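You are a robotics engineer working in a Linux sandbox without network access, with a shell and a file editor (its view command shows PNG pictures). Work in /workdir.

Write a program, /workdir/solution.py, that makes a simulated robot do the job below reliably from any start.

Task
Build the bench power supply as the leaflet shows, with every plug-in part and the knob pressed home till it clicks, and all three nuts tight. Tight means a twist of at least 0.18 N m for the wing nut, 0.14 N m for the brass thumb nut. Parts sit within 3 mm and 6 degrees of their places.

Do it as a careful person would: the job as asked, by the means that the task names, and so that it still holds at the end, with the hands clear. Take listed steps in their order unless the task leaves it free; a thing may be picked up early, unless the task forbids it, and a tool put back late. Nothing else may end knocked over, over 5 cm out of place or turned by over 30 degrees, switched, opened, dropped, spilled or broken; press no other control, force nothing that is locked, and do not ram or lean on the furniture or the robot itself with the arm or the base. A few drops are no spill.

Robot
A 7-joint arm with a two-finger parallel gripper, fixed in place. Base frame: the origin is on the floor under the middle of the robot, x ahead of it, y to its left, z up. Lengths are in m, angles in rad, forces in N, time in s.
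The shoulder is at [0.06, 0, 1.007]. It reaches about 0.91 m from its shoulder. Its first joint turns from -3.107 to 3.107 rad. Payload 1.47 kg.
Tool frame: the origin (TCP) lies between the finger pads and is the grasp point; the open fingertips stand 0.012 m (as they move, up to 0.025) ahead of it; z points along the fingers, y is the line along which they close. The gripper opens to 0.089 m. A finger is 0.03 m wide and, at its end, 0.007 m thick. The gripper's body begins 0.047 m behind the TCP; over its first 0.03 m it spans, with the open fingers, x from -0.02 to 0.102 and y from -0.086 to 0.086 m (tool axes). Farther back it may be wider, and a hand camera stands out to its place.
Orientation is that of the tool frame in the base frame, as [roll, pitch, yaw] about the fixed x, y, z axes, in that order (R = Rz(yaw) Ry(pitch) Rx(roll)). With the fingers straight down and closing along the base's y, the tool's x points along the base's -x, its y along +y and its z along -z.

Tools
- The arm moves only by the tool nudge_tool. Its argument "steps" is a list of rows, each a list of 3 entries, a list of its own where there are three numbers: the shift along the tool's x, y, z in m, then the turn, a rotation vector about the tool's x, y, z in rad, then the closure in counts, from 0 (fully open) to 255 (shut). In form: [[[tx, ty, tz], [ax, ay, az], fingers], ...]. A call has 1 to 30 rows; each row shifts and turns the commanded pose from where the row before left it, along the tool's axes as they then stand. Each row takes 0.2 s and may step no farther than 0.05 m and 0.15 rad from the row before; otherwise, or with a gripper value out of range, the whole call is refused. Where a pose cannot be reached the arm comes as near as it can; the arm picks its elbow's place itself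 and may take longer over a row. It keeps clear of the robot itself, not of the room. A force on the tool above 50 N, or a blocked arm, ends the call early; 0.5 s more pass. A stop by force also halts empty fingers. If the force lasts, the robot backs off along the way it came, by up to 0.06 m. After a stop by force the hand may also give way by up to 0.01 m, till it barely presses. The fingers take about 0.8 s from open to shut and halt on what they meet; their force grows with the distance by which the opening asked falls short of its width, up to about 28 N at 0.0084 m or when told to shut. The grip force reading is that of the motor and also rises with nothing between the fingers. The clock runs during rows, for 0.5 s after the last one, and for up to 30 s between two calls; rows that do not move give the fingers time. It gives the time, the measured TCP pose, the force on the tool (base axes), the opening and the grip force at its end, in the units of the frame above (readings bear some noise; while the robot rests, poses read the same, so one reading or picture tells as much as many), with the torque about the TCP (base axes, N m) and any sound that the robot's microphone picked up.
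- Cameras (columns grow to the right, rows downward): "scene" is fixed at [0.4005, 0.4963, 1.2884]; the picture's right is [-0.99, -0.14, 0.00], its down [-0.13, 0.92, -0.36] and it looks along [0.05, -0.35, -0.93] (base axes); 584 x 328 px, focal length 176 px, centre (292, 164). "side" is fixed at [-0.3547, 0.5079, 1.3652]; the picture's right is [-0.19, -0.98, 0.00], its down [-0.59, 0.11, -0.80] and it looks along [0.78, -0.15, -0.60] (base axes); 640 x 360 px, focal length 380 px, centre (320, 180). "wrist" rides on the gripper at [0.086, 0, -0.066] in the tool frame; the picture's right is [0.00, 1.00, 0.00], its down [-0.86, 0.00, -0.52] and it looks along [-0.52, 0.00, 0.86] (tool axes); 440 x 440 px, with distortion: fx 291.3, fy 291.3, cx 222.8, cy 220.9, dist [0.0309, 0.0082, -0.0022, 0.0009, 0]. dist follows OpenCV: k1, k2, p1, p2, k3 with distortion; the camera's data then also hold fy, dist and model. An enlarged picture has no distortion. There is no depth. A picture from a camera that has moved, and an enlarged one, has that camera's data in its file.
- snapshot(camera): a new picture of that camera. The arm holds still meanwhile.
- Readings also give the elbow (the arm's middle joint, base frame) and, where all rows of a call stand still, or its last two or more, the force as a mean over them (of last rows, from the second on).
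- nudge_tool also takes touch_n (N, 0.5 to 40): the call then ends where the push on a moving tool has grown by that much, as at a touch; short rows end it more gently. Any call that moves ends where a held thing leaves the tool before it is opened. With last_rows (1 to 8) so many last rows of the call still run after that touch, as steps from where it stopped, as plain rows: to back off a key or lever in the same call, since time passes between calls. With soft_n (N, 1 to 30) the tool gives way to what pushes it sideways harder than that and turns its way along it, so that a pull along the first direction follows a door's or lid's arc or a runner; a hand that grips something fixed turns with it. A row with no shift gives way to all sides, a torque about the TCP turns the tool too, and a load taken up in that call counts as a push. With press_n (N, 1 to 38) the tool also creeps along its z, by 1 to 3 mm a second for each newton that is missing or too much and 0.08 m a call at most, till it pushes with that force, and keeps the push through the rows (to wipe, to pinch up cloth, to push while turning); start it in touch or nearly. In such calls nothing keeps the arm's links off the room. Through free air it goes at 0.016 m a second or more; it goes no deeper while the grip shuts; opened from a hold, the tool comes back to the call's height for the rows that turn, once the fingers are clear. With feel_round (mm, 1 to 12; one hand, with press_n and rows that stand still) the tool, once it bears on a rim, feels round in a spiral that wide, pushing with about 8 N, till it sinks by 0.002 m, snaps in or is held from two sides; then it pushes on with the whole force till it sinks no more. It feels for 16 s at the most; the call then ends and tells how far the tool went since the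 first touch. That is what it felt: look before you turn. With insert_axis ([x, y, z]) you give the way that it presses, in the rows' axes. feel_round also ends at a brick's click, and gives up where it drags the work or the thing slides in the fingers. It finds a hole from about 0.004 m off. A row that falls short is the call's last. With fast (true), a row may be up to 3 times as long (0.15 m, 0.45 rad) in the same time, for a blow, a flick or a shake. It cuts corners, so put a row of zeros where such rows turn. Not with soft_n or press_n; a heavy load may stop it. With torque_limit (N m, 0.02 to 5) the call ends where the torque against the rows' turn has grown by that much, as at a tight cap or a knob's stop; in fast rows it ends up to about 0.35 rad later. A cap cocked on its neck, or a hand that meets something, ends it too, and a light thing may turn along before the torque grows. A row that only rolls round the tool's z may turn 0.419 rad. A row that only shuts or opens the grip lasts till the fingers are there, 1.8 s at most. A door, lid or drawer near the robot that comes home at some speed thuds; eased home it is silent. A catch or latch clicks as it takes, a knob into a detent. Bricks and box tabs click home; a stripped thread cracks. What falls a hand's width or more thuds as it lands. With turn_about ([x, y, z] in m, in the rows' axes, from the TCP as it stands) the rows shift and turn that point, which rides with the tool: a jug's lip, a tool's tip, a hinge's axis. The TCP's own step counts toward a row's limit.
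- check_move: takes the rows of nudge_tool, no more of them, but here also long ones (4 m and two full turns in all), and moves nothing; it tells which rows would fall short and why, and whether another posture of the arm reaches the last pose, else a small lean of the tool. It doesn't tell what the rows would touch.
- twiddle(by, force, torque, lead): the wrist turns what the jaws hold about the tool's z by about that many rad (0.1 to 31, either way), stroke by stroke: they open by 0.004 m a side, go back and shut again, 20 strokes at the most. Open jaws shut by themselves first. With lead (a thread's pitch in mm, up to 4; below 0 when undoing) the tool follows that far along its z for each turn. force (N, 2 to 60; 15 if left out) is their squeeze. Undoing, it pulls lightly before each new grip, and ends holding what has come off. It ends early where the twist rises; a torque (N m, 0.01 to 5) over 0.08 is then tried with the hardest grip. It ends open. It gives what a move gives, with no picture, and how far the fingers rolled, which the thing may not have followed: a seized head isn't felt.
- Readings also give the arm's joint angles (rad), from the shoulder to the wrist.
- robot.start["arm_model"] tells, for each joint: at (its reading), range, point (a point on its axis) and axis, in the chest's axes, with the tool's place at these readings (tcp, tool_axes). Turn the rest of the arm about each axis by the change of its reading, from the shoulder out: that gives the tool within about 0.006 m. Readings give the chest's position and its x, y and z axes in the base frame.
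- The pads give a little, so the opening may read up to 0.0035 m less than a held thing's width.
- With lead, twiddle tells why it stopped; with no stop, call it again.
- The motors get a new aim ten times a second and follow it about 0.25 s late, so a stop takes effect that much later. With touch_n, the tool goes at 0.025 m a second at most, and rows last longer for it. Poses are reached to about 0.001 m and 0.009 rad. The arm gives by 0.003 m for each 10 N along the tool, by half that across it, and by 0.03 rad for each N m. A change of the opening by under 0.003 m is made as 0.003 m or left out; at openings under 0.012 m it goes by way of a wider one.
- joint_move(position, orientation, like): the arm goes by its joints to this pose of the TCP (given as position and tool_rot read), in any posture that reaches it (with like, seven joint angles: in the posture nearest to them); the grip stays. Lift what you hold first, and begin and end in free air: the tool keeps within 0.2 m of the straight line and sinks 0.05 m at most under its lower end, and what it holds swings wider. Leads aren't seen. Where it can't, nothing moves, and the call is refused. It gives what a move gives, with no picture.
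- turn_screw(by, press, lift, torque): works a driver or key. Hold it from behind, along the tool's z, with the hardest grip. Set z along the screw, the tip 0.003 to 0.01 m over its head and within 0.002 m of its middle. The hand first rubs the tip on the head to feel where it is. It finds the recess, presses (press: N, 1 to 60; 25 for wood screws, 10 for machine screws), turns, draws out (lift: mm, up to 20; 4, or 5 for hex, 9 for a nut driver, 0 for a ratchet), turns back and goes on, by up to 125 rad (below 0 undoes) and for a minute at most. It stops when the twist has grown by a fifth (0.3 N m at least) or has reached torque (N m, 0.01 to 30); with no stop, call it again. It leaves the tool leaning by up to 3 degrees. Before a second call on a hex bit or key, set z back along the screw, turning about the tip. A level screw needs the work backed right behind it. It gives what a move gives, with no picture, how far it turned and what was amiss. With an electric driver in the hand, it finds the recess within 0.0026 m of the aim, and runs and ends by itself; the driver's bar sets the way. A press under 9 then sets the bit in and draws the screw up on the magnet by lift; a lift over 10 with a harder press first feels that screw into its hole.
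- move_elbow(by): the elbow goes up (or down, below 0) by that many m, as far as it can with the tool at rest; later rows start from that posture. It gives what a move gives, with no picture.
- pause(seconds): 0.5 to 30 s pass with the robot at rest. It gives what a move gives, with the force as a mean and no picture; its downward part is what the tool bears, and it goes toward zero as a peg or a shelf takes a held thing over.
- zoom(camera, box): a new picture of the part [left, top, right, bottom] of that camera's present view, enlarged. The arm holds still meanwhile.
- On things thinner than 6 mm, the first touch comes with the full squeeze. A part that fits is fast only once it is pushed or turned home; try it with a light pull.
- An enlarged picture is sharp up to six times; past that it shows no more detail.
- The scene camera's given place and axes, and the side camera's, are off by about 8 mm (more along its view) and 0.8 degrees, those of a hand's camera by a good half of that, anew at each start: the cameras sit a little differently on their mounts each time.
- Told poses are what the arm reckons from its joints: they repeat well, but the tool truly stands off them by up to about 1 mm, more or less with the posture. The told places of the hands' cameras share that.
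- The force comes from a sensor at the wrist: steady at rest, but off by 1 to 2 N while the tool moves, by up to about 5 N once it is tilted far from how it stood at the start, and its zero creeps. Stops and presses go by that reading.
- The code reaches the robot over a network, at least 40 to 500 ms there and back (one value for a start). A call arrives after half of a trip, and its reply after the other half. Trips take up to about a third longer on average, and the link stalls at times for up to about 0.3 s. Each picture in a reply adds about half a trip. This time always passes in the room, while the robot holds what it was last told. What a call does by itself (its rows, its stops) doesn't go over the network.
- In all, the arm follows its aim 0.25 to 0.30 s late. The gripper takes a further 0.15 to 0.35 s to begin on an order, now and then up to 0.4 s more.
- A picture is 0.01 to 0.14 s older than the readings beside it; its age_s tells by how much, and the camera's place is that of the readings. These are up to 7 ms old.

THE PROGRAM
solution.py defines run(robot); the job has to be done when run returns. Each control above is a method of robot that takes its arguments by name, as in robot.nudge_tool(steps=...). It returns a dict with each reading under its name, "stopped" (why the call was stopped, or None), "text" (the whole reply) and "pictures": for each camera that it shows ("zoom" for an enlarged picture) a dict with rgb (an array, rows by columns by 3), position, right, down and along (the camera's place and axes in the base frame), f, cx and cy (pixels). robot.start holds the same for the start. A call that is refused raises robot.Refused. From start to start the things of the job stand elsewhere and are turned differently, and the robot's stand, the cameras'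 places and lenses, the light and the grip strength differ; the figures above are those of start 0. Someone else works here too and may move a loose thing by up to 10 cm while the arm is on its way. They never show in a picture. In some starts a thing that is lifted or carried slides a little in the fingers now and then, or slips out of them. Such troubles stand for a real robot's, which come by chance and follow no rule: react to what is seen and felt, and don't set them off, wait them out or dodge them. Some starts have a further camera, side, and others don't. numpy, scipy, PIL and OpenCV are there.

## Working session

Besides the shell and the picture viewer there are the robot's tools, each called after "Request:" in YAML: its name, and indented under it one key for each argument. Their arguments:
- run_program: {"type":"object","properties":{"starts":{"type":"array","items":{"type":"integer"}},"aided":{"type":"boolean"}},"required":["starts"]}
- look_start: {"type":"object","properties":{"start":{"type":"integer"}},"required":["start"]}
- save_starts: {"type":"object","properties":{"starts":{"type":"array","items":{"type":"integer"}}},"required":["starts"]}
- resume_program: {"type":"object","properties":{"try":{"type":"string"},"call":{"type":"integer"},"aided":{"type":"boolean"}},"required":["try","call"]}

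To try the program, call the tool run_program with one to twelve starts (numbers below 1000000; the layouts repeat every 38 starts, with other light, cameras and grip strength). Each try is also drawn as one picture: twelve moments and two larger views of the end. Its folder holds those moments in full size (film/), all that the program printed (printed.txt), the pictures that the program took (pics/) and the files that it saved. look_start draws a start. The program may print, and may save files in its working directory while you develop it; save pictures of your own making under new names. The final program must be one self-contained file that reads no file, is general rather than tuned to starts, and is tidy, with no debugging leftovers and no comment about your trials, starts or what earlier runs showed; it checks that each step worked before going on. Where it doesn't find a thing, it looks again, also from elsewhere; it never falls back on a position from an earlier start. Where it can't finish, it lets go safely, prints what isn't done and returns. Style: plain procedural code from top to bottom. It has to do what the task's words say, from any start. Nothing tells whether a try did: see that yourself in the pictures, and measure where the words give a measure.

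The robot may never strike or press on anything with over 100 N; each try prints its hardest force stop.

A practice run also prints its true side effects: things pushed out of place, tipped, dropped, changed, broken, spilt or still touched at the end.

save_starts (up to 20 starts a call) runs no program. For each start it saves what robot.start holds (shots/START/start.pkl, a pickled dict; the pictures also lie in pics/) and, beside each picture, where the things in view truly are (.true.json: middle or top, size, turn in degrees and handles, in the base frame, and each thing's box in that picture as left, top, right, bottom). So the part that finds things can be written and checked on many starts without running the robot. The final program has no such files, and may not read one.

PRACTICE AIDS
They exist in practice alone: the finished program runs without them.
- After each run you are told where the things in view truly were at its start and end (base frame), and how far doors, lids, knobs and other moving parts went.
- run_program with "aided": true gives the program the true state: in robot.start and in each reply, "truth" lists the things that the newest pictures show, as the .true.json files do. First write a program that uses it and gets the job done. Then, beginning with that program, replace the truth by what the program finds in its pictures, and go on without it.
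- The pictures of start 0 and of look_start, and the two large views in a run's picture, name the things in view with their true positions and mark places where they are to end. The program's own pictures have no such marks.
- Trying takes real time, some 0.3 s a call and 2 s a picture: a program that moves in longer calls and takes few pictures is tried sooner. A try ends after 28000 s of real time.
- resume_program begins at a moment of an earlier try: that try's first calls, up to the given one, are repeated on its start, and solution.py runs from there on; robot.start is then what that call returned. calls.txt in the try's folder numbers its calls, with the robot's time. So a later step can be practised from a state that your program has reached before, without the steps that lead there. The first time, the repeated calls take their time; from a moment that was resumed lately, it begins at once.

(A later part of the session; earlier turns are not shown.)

Request:
run_program:
  starts: [71,73,74,107,94,76,77,78,79,80,81,83]

```text
start 71: the program ran to its end; ended at 1636 s after 1073 calls; force stops 0; side effects: none; picture: runs/038_start71/film.png
truly, at the start (base frame, m): red rubber pad middle [0.233, 0.685, 0.762], turned -45.0 degrees; copper ring transformer middle [0.018, 0.578, 0.761], turned -124.0 degrees; steel clamp disc middle [0.105, 0.558, 0.764], turned -45.0 degrees; white spacer middle [0.592, 0.334, 0.768], turned -77.0 degrees; white spacer middle [0.614, 0.191, 0.768], turned 94.0 degrees; black meter panel middle [0.325, 0.296, 0.77], turned -45.0 degrees; wing nut middle [0.195, 0.412, 0.758], turned -140.0 degrees; orange plug-in relay middle [0.648, 0.228, 0.761], turned -101.0 degrees; white plug-in relay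 middle [0.743, 0.162, 0.761], turned -123.0 degrees; purple plug-in relay middle [0.407, 0.13, 0.756], turned -141.0 degrees; red blade fuse middle [0.207, 0.526, 0.756], turned -142.0 degrees; yellow blade fuse middle [0.359, 0.59, 0.756], turned 89.0 degrees; finned rectifier middle [0.256, 0.607, 0.765], turned 31.0 degrees; green regulator card middle [0.66, 0.144, 0.782], turned -45.0 degrees; green terminal block middle [0.693, 0.072, 0.746], turned 57.0 degrees; blue can capacitor middle [0.749, 0.221, 0.763], turned 77.0 degrees
truly, at the end (base frame, m): red rubber pad middle [0.405, 0.513, 0.764], turned -43.0 degrees; copper ring transformer middle [0.405, 0.513, 0.78], turned -119.0 degrees; steel clamp disc middle [0.405, 0.513, 0.797], turned -44.0 degrees; white spacer middle [0.343, 0.421, 0.78], turned -82.0 degrees; white spacer middle [0.448, 0.314, 0.78], turned 92.0 degrees; black meter panel middle [0.395, 0.367, 0.807], turned -45.0 degrees; wing nut middle [0.405, 0.513, 0.808], turned -164.0 degrees; orange plug-in relay middle [0.428, 0.416, 0.786], turned -45.0 degrees; white plug-in relay middle [0.455, 0.389, 0.786], turned -45.0 degrees; purple plug-in relay middle [0.481, 0.362, 0.786], turned -45.0 degrees; red blade fuse middle [0.351, 0.475, 0.779], turned -45.0 degrees; yellow blade fuse middle [0.383, 0.442, 0.779], turned -45.0 degrees; finned rectifier middle [0.457, 0.47, 0.783], turned -45.0 degrees; green regulator card middle [0.551, 0.361, 0.795], turned -45.0 degrees; green terminal block middle [0.5, 0.307, 0.78], turned 135.0 degrees; blue can capacitor middle [0.492, 0.434, 0.784], turned -13.0 degrees
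The power supply is built.

start 73: the program ran to its end; ended at 1949 s after 1231 calls; force stops 0; side effects: none; picture: runs/038_start73/film.png
truly, at the start (base frame, m): red rubber pad middle [0.162, 0.685, 0.762], turned -45.0 degrees; copper ring transformer middle [0.039, 0.667, 0.761], turned -154.0 degrees; steel clamp disc middle [0.035, 0.558, 0.764], turned -45.0 degrees; white spacer middle [0.44, 0.257, 0.768], turned -144.0 degrees; white spacer middle [0.619, 0.055, 0.757], turned -81.0 degrees; black meter panel middle [0.254, 0.296, 0.77], turned -45.0 degrees; wing nut middle [0.146, 0.573, 0.758], turned 127.0 degrees; orange plug-in relay middle [0.547, 0.189, 0.761], turned -125.0 degrees; white plug-in relay middle [0.553, 0.27, 0.761], turned 169.0 degrees; purple plug-in relay middle [0.588, 0.316, 0.761], turned -172.0 degrees; red blade fuse middle [0.198, 0.596, 0.756], turned 131.0 degrees; yellow blade fuse middle [0.227, 0.38, 0.756], turned -45.0 degrees; finned rectifier middle [0.221, 0.506, 0.765], turned 78.0 degrees; green regulator card middle [0.59, 0.144, 0.782], turned -45.0 degrees; green terminal block middle [0.644, 0.109, 0.754], turned -45.0 degrees; blue can capacitor middle [0.411, 0.077, 0.763], turned 47.0 degrees
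truly, at the end (base frame, m): red rubber pad middle [0.333, 0.512, 0.764], turned -43.0 degrees; copper ring transformer middle [0.333, 0.512, 0.78], turned -156.0 degrees; steel clamp disc middle [0.333, 0.512, 0.797], turned -54.0 degrees; white spacer middle [0.377, 0.313, 0.78], turned -73.0 degrees; white spacer middle [0.271, 0.419, 0.78], turned -89.0 degrees; black meter panel middle [0.324, 0.367, 0.807], turned -45.0 degrees; wing nut middle [0.332, 0.512, 0.808], turned 71.0 degrees; orange plug-in relay middle [0.356, 0.416, 0.786], turned -45.0 degrees; white plug-in relay middle [0.383, 0.389, 0.786], turned -45.0 degrees; purple plug-in relay middle [0.41, 0.362, 0.786], turned -45.0 degrees; red blade fuse middle [0.279, 0.474, 0.779], turned -45.0 degrees; yellow blade fuse middle [0.311, 0.441, 0.779], turned -45.0 degrees; finned rectifier middle [0.385, 0.47, 0.783], turned 135.0 degrees; green regulator card middle [0.479, 0.361, 0.795], turned -45.0 degrees; green terminal block middle [0.429, 0.307, 0.78], turned -45.0 degrees; blue can capacitor middle [0.451, 0.403, 0.784], turned -52.0 degrees
rubber pad: the rubber pad has slid too far in the fingers
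While putting the rubber pad down: the rubber pad met something 20 mm above the plate
terminal block: the terminal block is not where it was seen
The power supply is built.

start 74: the program ran to its end; ended at 1628 s after 1144 calls; force stops 0; side effects: none; picture: runs/038_start74/film.png
truly, at the start (base frame, m): red rubber pad middle [0.549, 0.37, 0.762], turned -90.0 degrees; copper ring transformer middle [0.452, 0.345, 0.765], turned 177.0 degrees; steel clamp disc middle [0.369, 0.37, 0.764], turned -90.0 degrees; white spacer middle [0.489, -0.151, 0.768], turned -139.0 degrees; white spacer middle [0.412, -0.403, 0.757], turned 64.0 degrees; black meter panel middle [0.339, 0.03, 0.77], turned -90.0 degrees; wing nut middle [0.321, 0.296, 0.757], turned 145.0 degrees; orange plug-in relay middle [0.348, -0.389, 0.755], turned -100.0 degrees; white plug-in relay middle [0.329, -0.271, 0.761], turned -148.0 degrees; purple plug-in relay middle [0.576, -0.336, 0.761], turned -158.0 degrees; red blade fuse middle [0.516, 0.219, 0.756], turned 104.0 degrees; yellow blade fuse middle [0.341, 0.165, 0.756], turned 5.0 degrees; finned rectifier middle [0.569, 0.211, 0.765], turned 26.0 degrees; green regulator card middle [0.469, -0.315, 0.782], turned -90.0 degrees; green terminal block middle [0.512, -0.387, 0.746], turned 37.0 degrees; blue can capacitor middle [0.299, -0.219, 0.763], turned 85.0 degrees
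truly, at the end (base frame, m): red rubber pad middle [0.549, 0.127, 0.764], turned -91.0 degrees; copper ring transformer middle [0.549, 0.127, 0.78], turned -178.0 degrees; steel clamp disc middle [0.549, 0.127, 0.797], turned -83.0 degrees; white spacer middle [0.44, 0.105, 0.78], turned -134.0 degrees; white spacer middle [0.439, -0.044, 0.78], turned 57.0 degrees; black meter panel middle [0.438, 0.031, 0.807], turned -90.0 degrees; wing nut middle [0.548, 0.127, 0.808], turned -178.0 degrees; orange plug-in relay middle [0.497, 0.042, 0.786], turned -90.0 degrees; white plug-in relay middle [0.497, 0.004, 0.786], turned -90.0 degrees; purple plug-in relay middle [0.496, -0.034, 0.786], turned -90.0 degrees; red blade fuse middle [0.484, 0.138, 0.779], turned -90.0 degrees; yellow blade fuse middle [0.483, 0.092, 0.779], turned -90.0 degrees; finned rectifier middle [0.555, 0.06, 0.783], turned 90.0 degrees; green regulator card middle [0.545, -0.084, 0.794], turned -90.0 degrees; green terminal block middle [0.47, -0.086, 0.78], turned -90.0 degrees; blue can capacitor middle [0.555, 0.01, 0.784], turned 6.0 degrees
wing nut: the wing nut slipped out of the fingers
thumb nut: the thumb nut slipped out of the fingers
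The power supply is built.

start 107: the program ran to its end; ended at 1679 s after 1136 calls; force stops 0; side effects: none; picture: runs/038_start107/film.png
truly, at the start (base frame, m): red rubber pad middle [0.197, 0.721, 0.762], turned -45.0 degrees; copper ring transformer middle [0.115, 0.687, 0.765], turned 106.0 degrees; steel clamp disc middle [0.07, 0.593, 0.764], turned -45.0 degrees; white spacer middle [0.644, 0.329, 0.768], turned 131.0 degrees; white spacer middle [0.541, 0.153, 0.768], turned -136.0 degrees; black meter panel middle [0.289, 0.332, 0.77], turned -45.0 degrees; wing nut middle [0.17, 0.546, 0.758], turned 127.0 degrees; orange plug-in relay middle [0.577, 0.255, 0.761], turned 27.0 degrees; white plug-in relay middle [0.534, 0.235, 0.761], turned 50.0 degrees; purple plug-in relay middle [0.579, 0.384, 0.761], turned -35.0 degrees; red blade fuse middle [0.246, 0.608, 0.756], turned -6.0 degrees; yellow blade fuse middle [0.135, 0.479, 0.756], turned -56.0 degrees; finned rectifier middle [0.222, 0.641, 0.765], turned 33.0 degrees; green regulator card middle [0.625, 0.18, 0.782], turned -45.0 degrees; green terminal block middle [0.689, 0.136, 0.754], turned -44.0 degrees; blue can capacitor middle [0.524, 0.066, 0.763], turned 13.0 degrees
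truly, at the end (base frame, m): red rubber pad middle [0.369, 0.547, 0.764], turned -50.0 degrees; copper ring transformer middle [0.37, 0.548, 0.78], turned 120.0 degrees; steel clamp disc middle [0.369, 0.548, 0.797], turned -50.0 degrees; white spacer middle [0.413, 0.349, 0.78], turned 144.0 degrees; white spacer middle [0.308, 0.456, 0.78], turned -140.0 degrees; black meter panel middle [0.36, 0.403, 0.807], turned -45.0 degrees; wing nut middle [0.369, 0.548, 0.808], turned 20.0 degrees; orange plug-in relay middle [0.393, 0.451, 0.786], turned -45.0 degrees; white plug-in relay middle [0.42, 0.425, 0.786], turned -45.0 degrees; purple plug-in relay middle [0.446, 0.397, 0.786], turned -45.0 degrees; red blade fuse middle [0.315, 0.51, 0.779], turned -45.0 degrees; yellow blade fuse middle [0.347, 0.477, 0.779], turned -45.0 degrees; finned rectifier middle [0.421, 0.505, 0.783], turned -45.0 degrees; green regulator card middle [0.516, 0.396, 0.795], turned -45.0 degrees; green terminal block middle [0.465, 0.342, 0.78], turned 134.0 degrees; blue can capacitor middle [0.456, 0.47, 0.784], turned -54.0 degrees
The power supply is built.

start 94: the program ran to its end; ended at 2064 s after 1199 calls; force stops 0; side effects: none; picture: runs/038_start94/film.png
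truly, at the start (base frame, m): red rubber pad middle [0.549, 0.42, 0.762], turned -90.0 degrees; copper ring transformer middle [0.459, 0.42, 0.765], turned -90.0 degrees; steel clamp disc middle [0.369, 0.42, 0.764], turned -90.0 degrees; white spacer middle [0.447, -0.077, 0.768], turned -60.0 degrees; white spacer middle [0.522, -0.166, 0.768], turned -93.0 degrees; black meter panel middle [0.339, 0.08, 0.77], turned -90.0 degrees; wing nut middle [0.553, 0.277, 0.757], turned 165.0 degrees; orange plug-in relay middle [0.463, -0.183, 0.761], turned -86.0 degrees; white plug-in relay middle [0.439, -0.222, 0.761], turned 99.0 degrees; purple plug-in relay middle [0.482, -0.138, 0.761], turned 133.0 degrees; red blade fuse middle [0.496, 0.352, 0.756], turned 17.0 degrees; yellow blade fuse middle [0.385, 0.174, 0.756], turned -62.0 degrees; finned rectifier middle [0.44, 0.341, 0.765], turned -10.0 degrees; green regulator card middle [0.469, -0.265, 0.782], turned -90.0 degrees; green terminal block middle [0.336, -0.245, 0.757], turned 42.0 degrees; blue can capacitor middle [0.28, -0.239, 0.759], turned 155.0 degrees
truly, at the end (base frame, m): red rubber pad middle [0.548, 0.177, 0.764], turned -88.0 degrees; copper ring transformer middle [0.548, 0.176, 0.78], turned -104.0 degrees; steel clamp disc middle [0.548, 0.177, 0.797], turned -89.0 degrees; white spacer middle [0.44, 0.155, 0.78], turned -53.0 degrees; white spacer middle [0.438, 0.005, 0.78], turned -100.0 degrees; black meter panel middle [0.439, 0.079, 0.807], turned -90.0 degrees; wing nut middle [0.548, 0.177, 0.808], turned -8.0 degrees; orange plug-in relay middle [0.497, 0.092, 0.786], turned -90.0 degrees; white plug-in relay middle [0.496, 0.054, 0.786], turned -90.0 degrees; purple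 plug-in relay middle [0.496, 0.016, 0.786], turned -90.0 degrees; red blade fuse middle [0.483, 0.188, 0.779], turned -90.0 degrees; yellow blade fuse middle [0.483, 0.142, 0.779], turned -90.0 degrees; finned rectifier middle [0.555, 0.11, 0.783], turned -90.0 degrees; green regulator card middle [0.545, -0.034, 0.795], turned -90.0 degrees; green terminal block middle [0.47, -0.036, 0.78], turned -90.0 degrees; blue can capacitor middle [0.554, 0.016, 0.784], turned 121.0 degrees
wing nut: the wing nut slipped out of the fingers
terminal block: the terminal block slipped out of the fingers
The power supply is built.

start 76: the program ran to its end; ended at 1880 s after 1121 calls; force stops 0; side effects: none; picture: runs/038_start76/film.png
truly, at the start (base frame, m): red rubber pad middle [0.233, 0.614, 0.762], turned -45.0 degrees; copper ring transformer middle [0.047, 0.446, 0.765], turned -44.0 degrees; steel clamp disc middle [0.105, 0.487, 0.764], turned -45.0 degrees; white spacer middle [0.485, 0.113, 0.768], turned -17.0 degrees; white spacer middle [0.661, 0.016, 0.768], turned -67.0 degrees; black meter panel middle [0.325, 0.226, 0.77], turned -45.0 degrees; wing nut middle [0.357, 0.559, 0.758], turned 138.0 degrees; orange plug-in relay middle [0.736, 0.084, 0.761], turned -34.0 degrees; white plug-in relay middle [0.616, 0.113, 0.761], turned 14.0 degrees; purple plug-in relay middle [0.686, 0.218, 0.761], turned -50.0 degrees; red blade fuse middle [0.113, 0.408, 0.756], turned -137.0 degrees; yellow blade fuse middle [0.256, 0.343, 0.756], turned -62.0 degrees; finned rectifier middle [0.177, 0.476, 0.765], turned -177.0 degrees; green regulator card middle [0.66, 0.074, 0.782], turned -45.0 degrees; green terminal block middle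 [0.579, -0.047, 0.757], turned -95.0 degrees; blue can capacitor middle [0.539, 0.146, 0.763], turned 84.0 degrees
truly, at the end (base frame, m): red rubber pad middle [0.404, 0.442, 0.764], turned -49.0 degrees; copper ring transformer middle [0.404, 0.442, 0.78], turned -27.0 degrees; steel clamp disc middle [0.404, 0.442, 0.797], turned -47.0 degrees; white spacer middle [0.448, 0.242, 0.78], turned -10.0 degrees; white spacer middle [0.343, 0.349, 0.78], turned -34.0 degrees; black meter panel middle [0.396, 0.296, 0.807], turned -45.0 degrees; orange plug-in relay middle [0.428, 0.345, 0.786], turned -45.0 degrees; white plug-in relay middle [0.454, 0.318, 0.786], turned -45.0 degrees; purple plug-in relay middle [0.481, 0.292, 0.786], turned -45.0 degrees; red blade fuse middle [0.35, 0.404, 0.779], turned -45.0 degrees; yellow blade fuse middle [0.382, 0.371, 0.779], turned -45.0 degrees; finned rectifier middle [0.456, 0.399, 0.783], turned -45.0 degrees; green regulator card middle [0.551, 0.29, 0.795], turned -45.0 degrees; green terminal block middle [0.5, 0.236, 0.78], turned -45.0 degrees; blue can capacitor middle [0.491, 0.364, 0.784], turned -66.0 degrees; blue can capacitor middle [0.522, 0.333, 0.784], turned -39.0 degrees
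yellow fuse: the fingers closed to 0 mm instead of 29 mm
The power supply is built.

start 77: the program ran to its end; ended at 1937 s after 1077 calls; force stops 0; side effects: none; picture: runs/038_start77/film.png
truly, at the start (base frame, m): red rubber pad middle [0.162, 0.685, 0.762], turned -45.0 degrees; copper ring transformer middle [0.095, 0.645, 0.765], turned -56.0 degrees; steel clamp disc middle [0.035, 0.558, 0.764], turned -45.0 degrees; white spacer middle [0.464, 0.232, 0.768], turned 34.0 degrees; white spacer middle [0.623, 0.121, 0.768], turned -65.0 degrees; black meter panel middle [0.254, 0.296, 0.77], turned -45.0 degrees; wing nut middle [0.148, 0.492, 0.757], turned -48.0 degrees; orange plug-in relay middle [0.5, 0.123, 0.761], turned -57.0 degrees; white plug-in relay middle [0.642, 0.072, 0.75], turned -107.0 degrees; purple plug-in relay middle [0.434, 0.192, 0.761], turned -107.0 degrees; red blade fuse middle [0.049, 0.477, 0.756], turned 156.0 degrees; yellow blade fuse middle [0.148, 0.573, 0.756], turned 122.0 degrees; finned rectifier middle [0.104, 0.436, 0.765], turned 45.0 degrees; green regulator card middle [0.59, 0.144, 0.782], turned -45.0 degrees; green terminal block middle [0.411, 0.133, 0.757], turned 27.0 degrees; blue can capacitor middle [0.522, 0.0, 0.763], turned 47.0 degrees
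truly, at the end (base frame, m): red rubber pad middle [0.332, 0.513, 0.764], turned -44.0 degrees; copper ring transformer middle [0.332, 0.512, 0.78], turned -39.0 degrees; steel clamp disc middle [0.332, 0.513, 0.797], turned -39.0 degrees; white spacer middle [0.377, 0.315, 0.78], turned -51.0 degrees; black meter panel middle [0.324, 0.368, 0.807], turned -45.0 degrees; wing nut middle [0.332, 0.513, 0.808], turned -118.0 degrees; orange plug-in relay middle [0.356, 0.416, 0.786], turned -45.0 degrees; white plug-in relay middle [0.383, 0.39, 0.786], turned -45.0 degrees; purple plug-in relay middle [0.41, 0.363, 0.786], turned -45.0 degrees; red blade fuse middle [0.278, 0.475, 0.779], turned -45.0 degrees; yellow blade fuse middle [0.311, 0.442, 0.779], turned -45.0 degrees; finned rectifier middle [0.385, 0.47, 0.783], turned -45.0 degrees; green regulator card middle [0.48, 0.362, 0.794], turned -45.0 degrees; green terminal block middle [0.429, 0.308, 0.78], turned -45.0 degrees; blue can capacitor middle [0.42, 0.435, 0.784], turned -40.0 degrees; blue can capacitor middle [0.451, 0.404, 0.784], turned 133.0 degrees
The power supply is built.

start 78: the program ran to its end; ended at 1694 s after 1109 calls; force stops 0; side effects: none; picture: runs/038_start78/film.png
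truly, at the start (base frame, m): red rubber pad middle [0.197, 0.721, 0.762], turned -45.0 degrees; copper ring transformer middle [0.134, 0.657, 0.765], turned -45.0 degrees; steel clamp disc middle [0.07, 0.593, 0.764], turned -45.0 degrees; white spacer middle [0.472, 0.093, 0.768], turned 8.0 degrees; white spacer middle [0.622, 0.076, 0.757], turned -119.0 degrees; black meter panel middle [0.289, 0.332, 0.77], turned -45.0 degrees; wing nut middle [0.237, 0.563, 0.757], turned 141.0 degrees; orange plug-in relay middle [0.573, 0.148, 0.761], turned -138.0 degrees; white plug-in relay middle [0.632, 0.267, 0.761], turned 34.0 degrees; purple plug-in relay middle [0.609, 0.368, 0.761], turned 53.0 degrees; red blade fuse middle [0.283, 0.598, 0.756], turned -98.0 degrees; yellow blade fuse middle [0.199, 0.591, 0.756], turned -121.0 degrees; finned rectifier middle [0.301, 0.65, 0.765], turned 80.0 degrees; green regulator card middle [0.625, 0.18, 0.782], turned -45.0 degrees; green terminal block middle [0.663, 0.149, 0.757], turned -35.0 degrees; blue can capacitor middle [0.414, 0.161, 0.763], turned 21.0 degrees
truly, at the end (base frame, m): red rubber pad middle [0.368, 0.548, 0.764], turned -47.0 degrees; copper ring transformer middle [0.368, 0.548, 0.78], turned -29.0 degrees; steel clamp disc middle [0.368, 0.548, 0.797], turned -48.0 degrees; white spacer middle [0.307, 0.456, 0.78], turned 15.0 degrees; white spacer middle [0.413, 0.35, 0.78], turned -117.0 degrees; black meter panel middle [0.359, 0.403, 0.807], turned -45.0 degrees; wing nut middle [0.368, 0.548, 0.808], turned 160.0 degrees; orange plug-in relay middle [0.392, 0.452, 0.786], turned -45.0 degrees; white plug-in relay middle [0.419, 0.425, 0.786], turned -45.0 degrees; purple plug-in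 relay middle [0.446, 0.398, 0.786], turned -45.0 degrees; red blade fuse middle [0.314, 0.51, 0.779], turned -45.0 degrees; yellow blade fuse middle [0.346, 0.478, 0.779], turned 135.0 degrees; finned rectifier middle [0.42, 0.506, 0.783], turned 135.0 degrees; green regulator card middle [0.515, 0.397, 0.794], turned -45.0 degrees; green terminal block middle [0.464, 0.343, 0.78], turned -45.0 degrees; blue can capacitor middle [0.487, 0.439, 0.784], turned -52.0 degrees
wing nut: the fingers closed to 12 mm instead of 32 mm
The power supply is built.

start 79: the program ran to its end; ended at 2019 s after 1249 calls; force stops 0; side effects: none; picture: runs/038_start79/film.png
truly, at the start (base frame, m): red rubber pad middle [0.268, 0.65, 0.762], turned -45.0 degrees; copper ring transformer middle [0.192, 0.595, 0.765], turned 116.0 degrees; steel clamp disc middle [0.141, 0.523, 0.764], turned -45.0 degrees; white spacer middle [0.808, 0.145, 0.768], turned 55.0 degrees; white spacer middle [0.743, 0.152, 0.768], turned 140.0 degrees; black meter panel middle [0.36, 0.261, 0.77], turned -45.0 degrees; wing nut middle [0.373, 0.579, 0.757], turned -56.0 degrees; orange plug-in relay middle [0.616, 0.074, 0.761], turned 16.0 degrees; white plug-in relay middle [0.633, 0.202, 0.761], turned -173.0 degrees; purple plug-in relay middle [0.764, 0.211, 0.761], turned 134.0 degrees; red blade fuse middle [0.17, 0.45, 0.756], turned -93.0 degrees; yellow blade fuse middle [0.206, 0.463, 0.756], turned 141.0 degrees; finned rectifier middle [0.247, 0.531, 0.765], turned 29.0 degrees; green regulator card middle [0.696, 0.109, 0.782], turned -45.0 degrees; green terminal block middle [0.783, 0.087, 0.746], turned 66.0 degrees; blue can capacitor middle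 [0.504, 0.064, 0.763], turned 122.0 degrees
truly, at the end (base frame, m): red rubber pad middle [0.441, 0.478, 0.764], turned -52.0 degrees; copper ring transformer middle [0.44, 0.478, 0.78], turned 100.0 degrees; steel clamp disc middle [0.441, 0.478, 0.797], turned -42.0 degrees; white spacer middle [0.379, 0.386, 0.78], turned 24.0 degrees; white spacer middle [0.484, 0.28, 0.78], turned 139.0 degrees; black meter panel middle [0.431, 0.332, 0.807], turned -45.0 degrees; wing nut middle [0.44, 0.478, 0.808], turned -81.0 degrees; orange plug-in relay middle [0.464, 0.382, 0.786], turned -45.0 degrees; white plug-in relay middle [0.491, 0.355, 0.786], turned -45.0 degrees; purple plug-in relay middle [0.517, 0.328, 0.786], turned -45.0 degrees; red blade fuse middle [0.386, 0.44, 0.779], turned 135.0 degrees; yellow blade fuse middle [0.421, 0.409, 0.783], turned -45.0 degrees; finned rectifier middle [0.492, 0.435, 0.783], turned -45.0 degrees; green regulator card middle [0.587, 0.327, 0.794], turned -45.0 degrees; green terminal block middle [0.536, 0.273, 0.78], turned -45.0 degrees; blue can capacitor middle [0.528, 0.4, 0.784], turned 76.0 degrees
yellow fuse: the yellow fuse did not click; it stands 4.4 mm high
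yellow fuse: the yellow fuse is not where it was seen
yellow fuse: the yellow fuse did not click; it stands 6.2 mm high
yellow fuse: the fingers closed to 0 mm instead of 10 mm
yellow fuse: the yellow fuse is not where it was seen
The power supply is built.

start 80: the program ran to its end; ended at 1850 s after 1133 calls; force stops 0; side effects: none; picture: runs/038_start80/film.png
truly, at the start (base frame, m): red rubber pad middle [0.549, 0.27, 0.762], turned -90.0 degrees; copper ring transformer middle [0.454, 0.227, 0.765], turned -115.0 degrees; steel clamp disc middle [0.369, 0.27, 0.764], turned -90.0 degrees; white spacer middle [0.296, -0.348, 0.768], turned -166.0 degrees; white spacer middle [0.452, -0.338, 0.768], turned -172.0 degrees; black meter panel middle [0.339, -0.07, 0.77], turned -90.0 degrees; wing nut middle [0.359, 0.195, 0.759], turned -90.0 degrees; orange plug-in relay middle [0.521, -0.467, 0.761], turned -81.0 degrees; white plug-in relay middle [0.516, -0.335, 0.761], turned -4.0 degrees; purple plug-in relay middle [0.588, -0.282, 0.761], turned -93.0 degrees; red blade fuse middle [0.588, 0.118, 0.756], turned -170.0 degrees; yellow blade fuse middle [0.593, 0.189, 0.756], turned -158.0 degrees; finned rectifier middle [0.363, 0.111, 0.765], turned -18.0 degrees; green regulator card middle [0.469, -0.415, 0.782], turned -90.0 degrees; green terminal block middle [0.392, -0.503, 0.746], turned 69.0 degrees; blue can capacitor middle [0.526, -0.246, 0.763], turned 22.0 degrees
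truly, at the end (base frame, m): red rubber pad middle [0.547, 0.028, 0.764], turned -90.0 degrees; copper ring transformer middle [0.548, 0.029, 0.78], turned -104.0 degrees; steel clamp disc middle [0.548, 0.028, 0.797], turned -92.0 degrees; white spacer middle [0.439, 0.006, 0.78], turned -172.0 degrees; white spacer middle [0.439, -0.143, 0.78], turned -176.0 degrees; black meter panel middle [0.438, -0.068, 0.807], turned -90.0 degrees; wing nut middle [0.548, 0.028, 0.808], turned -133.0 degrees; orange plug-in relay middle [0.496, -0.057, 0.786], turned -90.0 degrees; white plug-in relay middle [0.496, -0.095, 0.786], turned -90.0 degrees; purple plug-in relay middle [0.496, -0.133, 0.786], turned -90.0 degrees; red blade fuse middle [0.483, 0.039, 0.779], turned -90.0 degrees; yellow blade fuse middle [0.483, -0.007, 0.779], turned -90.0 degrees; finned rectifier middle [0.555, -0.039, 0.783], turned -89.0 degrees; green regulator card middle [0.545, -0.183, 0.795], turned -90.0 degrees; green terminal block middle [0.47, -0.185, 0.78], turned 90.0 degrees; blue can capacitor middle [0.555, -0.089, 0.784], turned 162.0 degrees
capacitor: the capacitor is not where it was seen
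The power supply is built.

start 81: the program ran to its end; ended at 1610 s after 1068 calls; force stops 0; side effects: none; picture: runs/038_start81/film.png
truly, at the start (base frame, m): red rubber pad middle [0.233, 0.685, 0.762], turned -45.0 degrees; copper ring transformer middle [0.124, 0.669, 0.764], turned -87.0 degrees; steel clamp disc middle [0.105, 0.558, 0.764], turned -45.0 degrees; white spacer middle [0.428, 0.156, 0.768], turned 106.0 degrees; white spacer middle [0.614, 0.107, 0.768], turned 32.0 degrees; black meter panel middle [0.325, 0.296, 0.77], turned -45.0 degrees; wing nut middle [0.32, 0.567, 0.757], turned 82.0 degrees; orange plug-in relay middle [0.717, 0.102, 0.756], turned -36.0 degrees; white plug-in relay middle [0.56, 0.157, 0.761], turned 8.0 degrees; purple plug-in relay middle [0.498, 0.039, 0.757], turned -130.0 degrees; red blade fuse middle [0.283, 0.582, 0.756], turned 48.0 degrees; yellow blade fuse middle [0.192, 0.541, 0.756], turned 78.0 degrees; finned rectifier middle [0.333, 0.644, 0.765], turned 49.0 degrees; green regulator card middle [0.66, 0.144, 0.782], turned -45.0 degrees; green terminal block middle [0.494, 0.144, 0.757], turned 49.0 degrees; blue can capacitor middle [0.597, 0.244, 0.764], turned -116.0 degrees
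truly, at the end (base frame, m): red rubber pad middle [0.404, 0.513, 0.764], turned -46.0 degrees; copper ring transformer middle [0.405, 0.512, 0.78], turned -83.0 degrees; steel clamp disc middle [0.404, 0.513, 0.797], turned -43.0 degrees; white spacer middle [0.342, 0.419, 0.78], turned 98.0 degrees; white spacer middle [0.448, 0.313, 0.78], turned 56.0 degrees; black meter panel middle [0.396, 0.367, 0.807], turned -45.0 degrees; orange plug-in relay middle [0.428, 0.416, 0.786], turned -45.0 degrees; white plug-in relay middle [0.454, 0.389, 0.786], turned -45.0 degrees; purple plug-in relay middle [0.481, 0.362, 0.786], turned -45.0 degrees; red blade fuse middle [0.35, 0.474, 0.779], turned -45.0 degrees; yellow blade fuse middle [0.383, 0.441, 0.779], turned -45.0 degrees; finned rectifier middle [0.456, 0.47, 0.783], turned 135.0 degrees; green regulator card middle [0.551, 0.361, 0.794], turned -45.0 degrees; green terminal block middle [0.5, 0.307, 0.78], turned -45.0 degrees; blue can capacitor middle [0.491, 0.434, 0.784], turned -34.0 degrees; blue can capacitor middle [0.523, 0.403, 0.784], turned 124.0 degrees
The power supply is built.

start 83: the program ran to its end; ended at 1726 s after 1077 calls; force stops 0; side effects: none; picture: runs/038_start83/film.png
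truly, at the start (base frame, m): red rubber pad middle [0.549, 0.27, 0.762], turned -90.0 degrees; copper ring transformer middle [0.454, 0.31, 0.765], turned -131.0 degrees; steel clamp disc middle [0.369, 0.27, 0.764], turned -90.0 degrees; white spacer middle [0.514, -0.26, 0.768], turned 46.0 degrees; white spacer middle [0.406, -0.479, 0.757], turned -177.0 degrees; black meter panel middle [0.339, -0.07, 0.77], turned -90.0 degrees; wing nut middle [0.369, 0.219, 0.757], turned 36.0 degrees; orange plug-in relay middle [0.488, -0.504, 0.75], turned -79.0 degrees; white plug-in relay middle [0.358, -0.385, 0.761], turned -176.0 degrees; purple plug-in relay middle [0.315, -0.278, 0.761], turned -54.0 degrees; red blade fuse middle [0.43, 0.178, 0.756], turned -111.0 degrees; yellow blade fuse middle [0.353, 0.125, 0.756], turned 121.0 degrees; finned rectifier middle [0.545, 0.156, 0.765], turned -18.0 degrees; green regulator card middle [0.469, -0.415, 0.782], turned -90.0 degrees; green terminal block middle [0.576, -0.482, 0.752], turned -90.0 degrees; blue can capacitor middle [0.37, -0.276, 0.764], turned 154.0 degrees
truly, at the end (base frame, m): red rubber pad middle [0.547, 0.027, 0.764], turned -94.0 degrees; copper ring transformer middle [0.548, 0.028, 0.78], turned -115.0 degrees; steel clamp disc middle [0.547, 0.027, 0.797], turned -91.0 degrees; white spacer middle [0.439, 0.006, 0.78], turned 37.0 degrees; white spacer middle [0.438, -0.144, 0.78], turned -159.0 degrees; black meter panel middle [0.439, -0.07, 0.807], turned -90.0 degrees; wing nut middle [0.548, 0.027, 0.808], turned -25.0 degrees; orange plug-in relay middle [0.496, -0.058, 0.786], turned -90.0 degrees; white plug-in relay middle [0.496, -0.096, 0.786], turned -90.0 degrees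; purple plug-in relay middle [0.496, -0.134, 0.786], turned -90.0 degrees; red blade fuse middle [0.483, 0.038, 0.779], turned -90.0 degrees; yellow blade fuse middle [0.483, -0.008, 0.779], turned -90.0 degrees; finned rectifier middle [0.555, -0.04, 0.783], turned -90.0 degrees; green regulator card middle [0.544, -0.184, 0.794], turned -90.0 degrees; green terminal block middle [0.47, -0.186, 0.78], turned -90.0 degrees; blue can capacitor middle [0.554, -0.09, 0.784], turned -148.0 degrees
The power supply is built.
```

View /workdir/runs/038_start79/film.png

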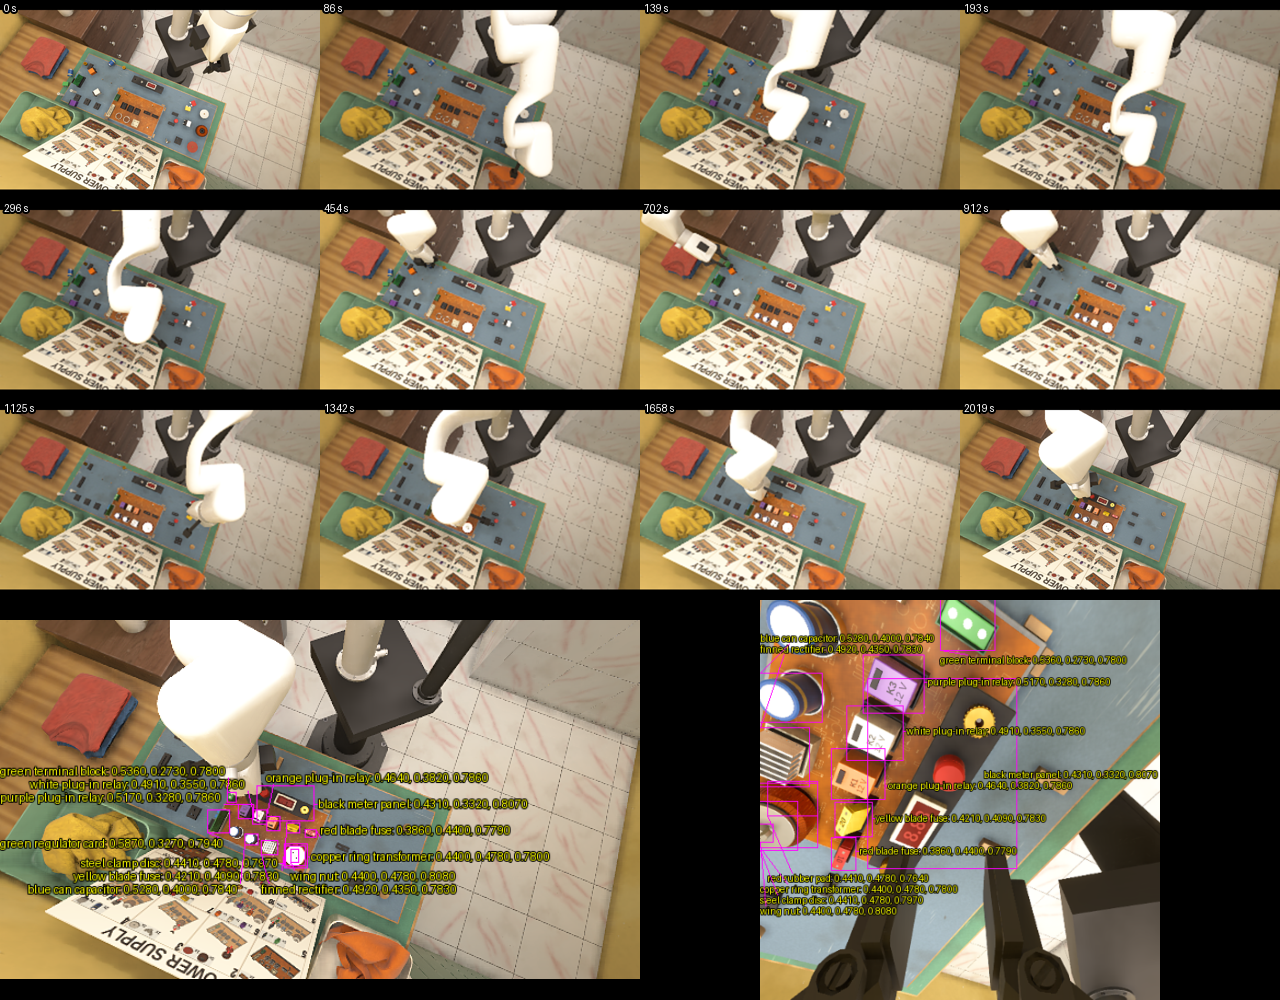

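```bash
cd /workdir; ls runs/038_start79; cat runs/038_start79/printed.txt; head -5 runs/038_start79/calls.txt | cut -c1-300; grep -n "press_n" runs/038_start79/calls.txt | cut -c1-200 | head -80; cat tmp/zs.py
```

```text
calls.txt
film
film.png
pics
printed.txt
solution.py
yellow fuse: the yellow fuse did not click; it stands 4.4 mm high
yellow fuse: the yellow fuse is not where it was seen
yellow fuse: the yellow fuse did not click; it stands 6.2 mm high
yellow fuse: the fingers closed to 0 mm instead of 10 mm
yellow fuse: the yellow fuse is not where it was seen
The power supply is built.
1 3.4 s joint_move
2 3.5 s zoom
3 3.7 s zoom
4 7.2 s joint_move
5 7.3 s zoom
import sys,glob,os,cv2,numpy as np,json
run,a,b=sys.argv[1],int(sys.argv[2]),int(sys.argv[3]); S=int(sys.argv[4]) if len(sys.argv)>4 else 240
fs=sorted((int(os.path.basename(f).split('_')[0]),f) for f in glob.glob(f'/workdir/runs/{run}/pics/*_zoom.png'))
ims=[]
for n,f in fs:
    if a<=n<=b:
        im=cv2.resize(cv2.imread(f),(S,S),interpolation=cv2.INTER_AREA); cv2.putText(im,str(n),(2,14),0,0.5,(0,0,0),3); cv2.putText(im,str(n),(2,14),0,0.5,(0,255,255),1); ims.append(im)
        print(n,json.load(open(f[:-3]+'json'))['position'],end='; ')
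C=max(1,1440//S)
while len(ims)%C: ims.append(np.zeros((S,S,3),'u1'))
cv2.imwrite('/workdir/tmp/t.png',np.vstack([np.hstack(ims[i:i+C]) for i in range(0,len(ims),C)]))
```

```bash
cd /workdir; awk '$2>1080 && $2<1680' runs/038_start79/calls.txt | awk '{printf "%s:%s:%s ", $1,$2,substr($4,1,1)}'; echo; ls runs/038_start79/pics | grep zoom | grep png | sed 's/_zoom.png//' | sort -n | tr '\n' ' '; cat runs/038_start79/pics/$(ls runs/038_start79/pics | grep zoom.json | tail -1)
```

```text
701:1082.8:n 702:1084.5:n 703:1086.4:n 704:1087.6:n 705:1089.5:n 706:1089.6:z 707:1091.6:n 708:1091.8:c 709:1092.8:n 710:1094.5:n 711:1095.6:n 712:1095.7:z 713:1097.5:n 714:1099.4:n 715:1100.9:n 716:1102.1:n 717:1121.3:c 718:1122.4:n 719:1123.6:n 720:1124.9:n 721:1125.0:z 722:1126.3:n 723:1126.5:z 724:1145.3:n 725:1147.0:n 726:1148.8:n 727:1150.3:n 728:1151.8:n 729:1151.9:z 730:1153.7:n 731:1153.9:c 732:1156.0:n 733:1156.1:z 734:1158.1:n 735:1160.2:n 736:1161.6:n 737:1162.9:n 738:1164.5:n 739:1169.7:j 740:1170.9:n 741:1171.0:z 742:1172.4:n 743:1172.5:z 744:1174.7:n 745:1176.3:n 746:1178.2:n 747:1179.7:n 748:1181.1:n 749:1181.2:z 750:1183.0:n 751:1183.2:c 752:1184.6:n 753:1189.7:n 754:1190.8:n 755:1190.9:z 756:1191.3:z 757:1192.7:n 758:1194.4:n 759:1196.2:n 760:1198.1:n 761:1199.6:n 762:1201.2:n 763:1202.7:n 764:1204.7:j 765:1206.0:n 766:1206.1:z 767:1207.9:n 768:1209.4:n 769:1211.2:n 770:1212.9:n 771:1214.8:n 772:1216.4:n 773:1217.7:n 774:1219.1:n 775:1221.0:n 776:1222.8:n 777:1225.5:j 778:1226.5:n 779:1226.6:z 780:1228.0:n 781:1228.1:z 782:1235.5:n 783:1238.7:j 784:1238.8:z 785:1239.0:z 786:1239.2:z 787:1239.3:z 788:1241.4:j 789:1241.5:z 790:1241.7:z 791:1241.9:z 792:1242.0:z 793:1272.8:n 794:1274.3:j 795:1275.3:n 796:1275.5:z 797:1277.2:n 798:1278.4:n 799:1280.2:n 800:1281.9:n 801:1283.8:n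 802:1285.4:n 803:1286.7:n 804:1287.9:n 805:1289.8:n 806:1291.6:n 807:1294.2:j 808:1295.2:n 809:1295.4:z 810:1296.7:n 811:1296.8:z 812:1302.4:n 813:1304.6:j 814:1305.7:n 815:1305.8:z 816:1307.1:n 817:1307.2:z 818:1309.4:n 819:1311.2:n 820:1312.9:n 821:1314.1:n 822:1315.8:n 823:1317.2:n 824:1319.1:n 825:1320.2:n 826:1322.9:j 827:1324.1:n 828:1324.2:z 829:1324.4:z 830:1324.6:z 831:1324.8:z 832:1327.3:j 833:1327.5:z 834:1327.7:z 835:1327.8:z 836:1328.0:z 837:1341.8:j 838:1341.9:z 839:1343.2:n 840:1343.3:z 841:1349.5:n 842:1351.6:j 843:1351.7:z 844:1351.9:z 845:1352.0:z 846:1352.2:z 847:1354.2:j 848:1354.3:z 849:1354.5:z 850:1354.7:z 851:1354.9:z 852:1382.5:j 853:1382.6:z 854:1382.8:z 855:1383.0:z 856:1383.2:z 857:1385.2:j 858:1385.3:z 859:1385.5:z 860:1385.6:z 861:1385.8:z 862:1388.9:j 863:1389.0:z 864:1389.2:z 865:1389.3:z 866:1389.5:z 867:1391.4:j 868:1391.5:z 869:1391.7:z 870:1391.9:z 871:1392.1:z 872:1395.0:j 873:1395.1:z 874:1395.3:z 875:1395.5:z 876:1395.7:z 877:1398.1:j 878:1398.2:z 879:1398.4:z 880:1398.6:z 881:1398.8:z 882:1411.5:n 883:1413.1:j 884:1414.1:n 885:1414.3:z 886:1416.1:n 887:1418.1:n 888:1420.0:n 889:1421.6:n 890:1423.5:n 891:1425.1:n 892:1426.6:n 893:1429.6:n 894:1431.9:j 895:1433.0:n 896:1433.1:z 897:1434.4:n 898:1434.5:z 899:1438.6:n 900:1440.4:n 901:1442.1:n 902:1443.3:n 903:1444.8:n 904:1444.9:z 905:1446.8:n 906:1447.1:c 907:1448.5:n 908:1448.6:z 909:1450.7:n 910:1452.5:n 911:1453.7:n 912:1455.0:n 913:1471.5:n 914:1473.3:j 915:1474.6:n 916:1474.7:z 917:1476.0:n 918:1476.1:z 919:1494.7:n 920:1496.6:n 921:1498.4:n 922:1499.9:n 923:1501.3:n 924:1501.5:z 925:1503.2:n 926:1503.4:c 927:1504.5:n 928:1511.1:n 929:1512.2:n 930:1513.2:n 931:1513.4:z 932:1514.9:z 933:1516.2:n 934:1517.9:n 935:1519.1:n 936:1520.5:n 937:1522.1:n 938:1526.4:n 939:1528.0:n 940:1529.5:n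 941:1531.4:n 942:1532.8:n 943:1537.7:j 944:1538.8:n 945:1538.9:z 946:1540.2:n 947:1540.4:z 948:1542.3:n 949:1544.2:n 950:1546.1:n 951:1547.5:n 952:1549.2:n 953:1549.3:z 954:1551.0:n 955:1551.2:c 956:1552.3:n 957:1553.8:n 958:1554.8:n 959:1554.9:z 960:1555.2:z 961:1556.6:n 962:1558.3:n 963:1560.2:n 964:1561.7:n 965:1563.6:n 966:1565.2:n 967:1567.1:n 968:1568.6:n 969:1573.5:n 970:1576.4:j 971:1577.7:n 972:1577.8:z 973:1579.1:n 974:1579.2:z 975:1584.5:n 976:1586.3:n 977:1588.8:n 978:1590.0:n 979:1591.5:n 980:1591.6:z 981:1593.5:n 982:1593.7:c 983:1595.0:n 984:1599.2:n 985:1600.3:n 986:1600.4:z 987:1600.7:z 988:1602.0:n 989:1603.7:n 990:1605.0:n 991:1606.1:n 992:1609.4:n 993:1611.2:n 994:1613.1:n 995:1614.2:n 996:1614.3:z 997:1615.8:n 998:1619.8:j 999:1620.9:n 1000:1621.0:z 1001:1623.7:n 1002:1626.1:j 1003:1627.3:n 1004:1627.4:z 1005:1628.8:n 1006:1628.9:z 1007:1632.0:n 1008:1633.8:n 1009:1635.9:n 1010:1637.3:n 1011:1638.8:n 1012:1638.9:z 1013:1640.7:n 1014:1640.9:c 1015:1642.1:n 1016:1645.0:n 1017:1646.0:n 1018:1646.2:z 1019:1646.5:z 1020:1647.8:n 1021:1649.5:n 1022:1650.7:n 1023:1654.2:n 1024:1655.7:n 1025:1657.5:n 1026:1658.6:n 1027:1658.7:z 1028:1660.4:n 1029:1661.8:j 1030:1662.9:n 1031:1663.0:z 1032:1664.4:n 1033:1664.5:z 1034:1666.6:n 1035:1668.5:n 1036:1670.3:n 1037:1671.6:n 1038:1673.8:n 1039:1673.9:z 1040:1675.7:n 1041:1675.9:c 1042:1677.2:n 1043:1678.8:n 1044:1679.9:n 
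002 003 006 008 010 013 015 017 020 021 022 023 025 026 027 028 031 032 033 034 036 037 038 039 042 043 044 045 047 048 049 050 053 055 063 070 071 081 086 088 095 102 103 113 118 120 127 134 135 145 150 152 159 164 173 176 182 189 198 200 207 213 214 225 301 306 308 314 321 329 331 338 344 345 358 360 366 372 381 383 389 396 404 406 412 419 420 433 435 442 448 456 458 465 471 472 488 490 496 502 503 514 516 522 528 529 545 547 553 559 560 576 578 584 591 599 601 607 613 614 627 629 635 641 649 651 658 664 665 678 680 687 693 701 703 709 715 724 726 732 738 739 753 755 761 767 777 779 785 789 797 799 805 812 813 823 836 838 841 842 843 844 846 847 848 849 854 867 869 873 875 886 887 888 889 891 892 893 894 897 899 902 903 904 905 907 908 909 910 912 913 914 915 917 918 919 920 922 923 924 925 927 928 929 930 932 933 934 935 937 938 939 940 945 956 958 964 968 976 978 985 992 993 1006 1008 1014 1020 1021 1034 1036 1042 1048 1049 1058 1062 1066 1068 1074 1080 1081 1090 1094 1096 1102 1108 1109 1117 1121 1123 1129 1135 1136 1146 1199 1203 1205 1212 1218 1219 1230 1282 1286 1288 1294 1300 1301 {"position": [0.1914, 0.3735, 0.8152], "right": [-0.7063, 0.7079, 0.0083], "down": [0.3464, 0.3355, 0.8761], "along": [0.6173, 0.6216, -0.4822], "f": 296.9, "cx": 223.0, "cy": 219.7, "age_s": 0.021}
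```

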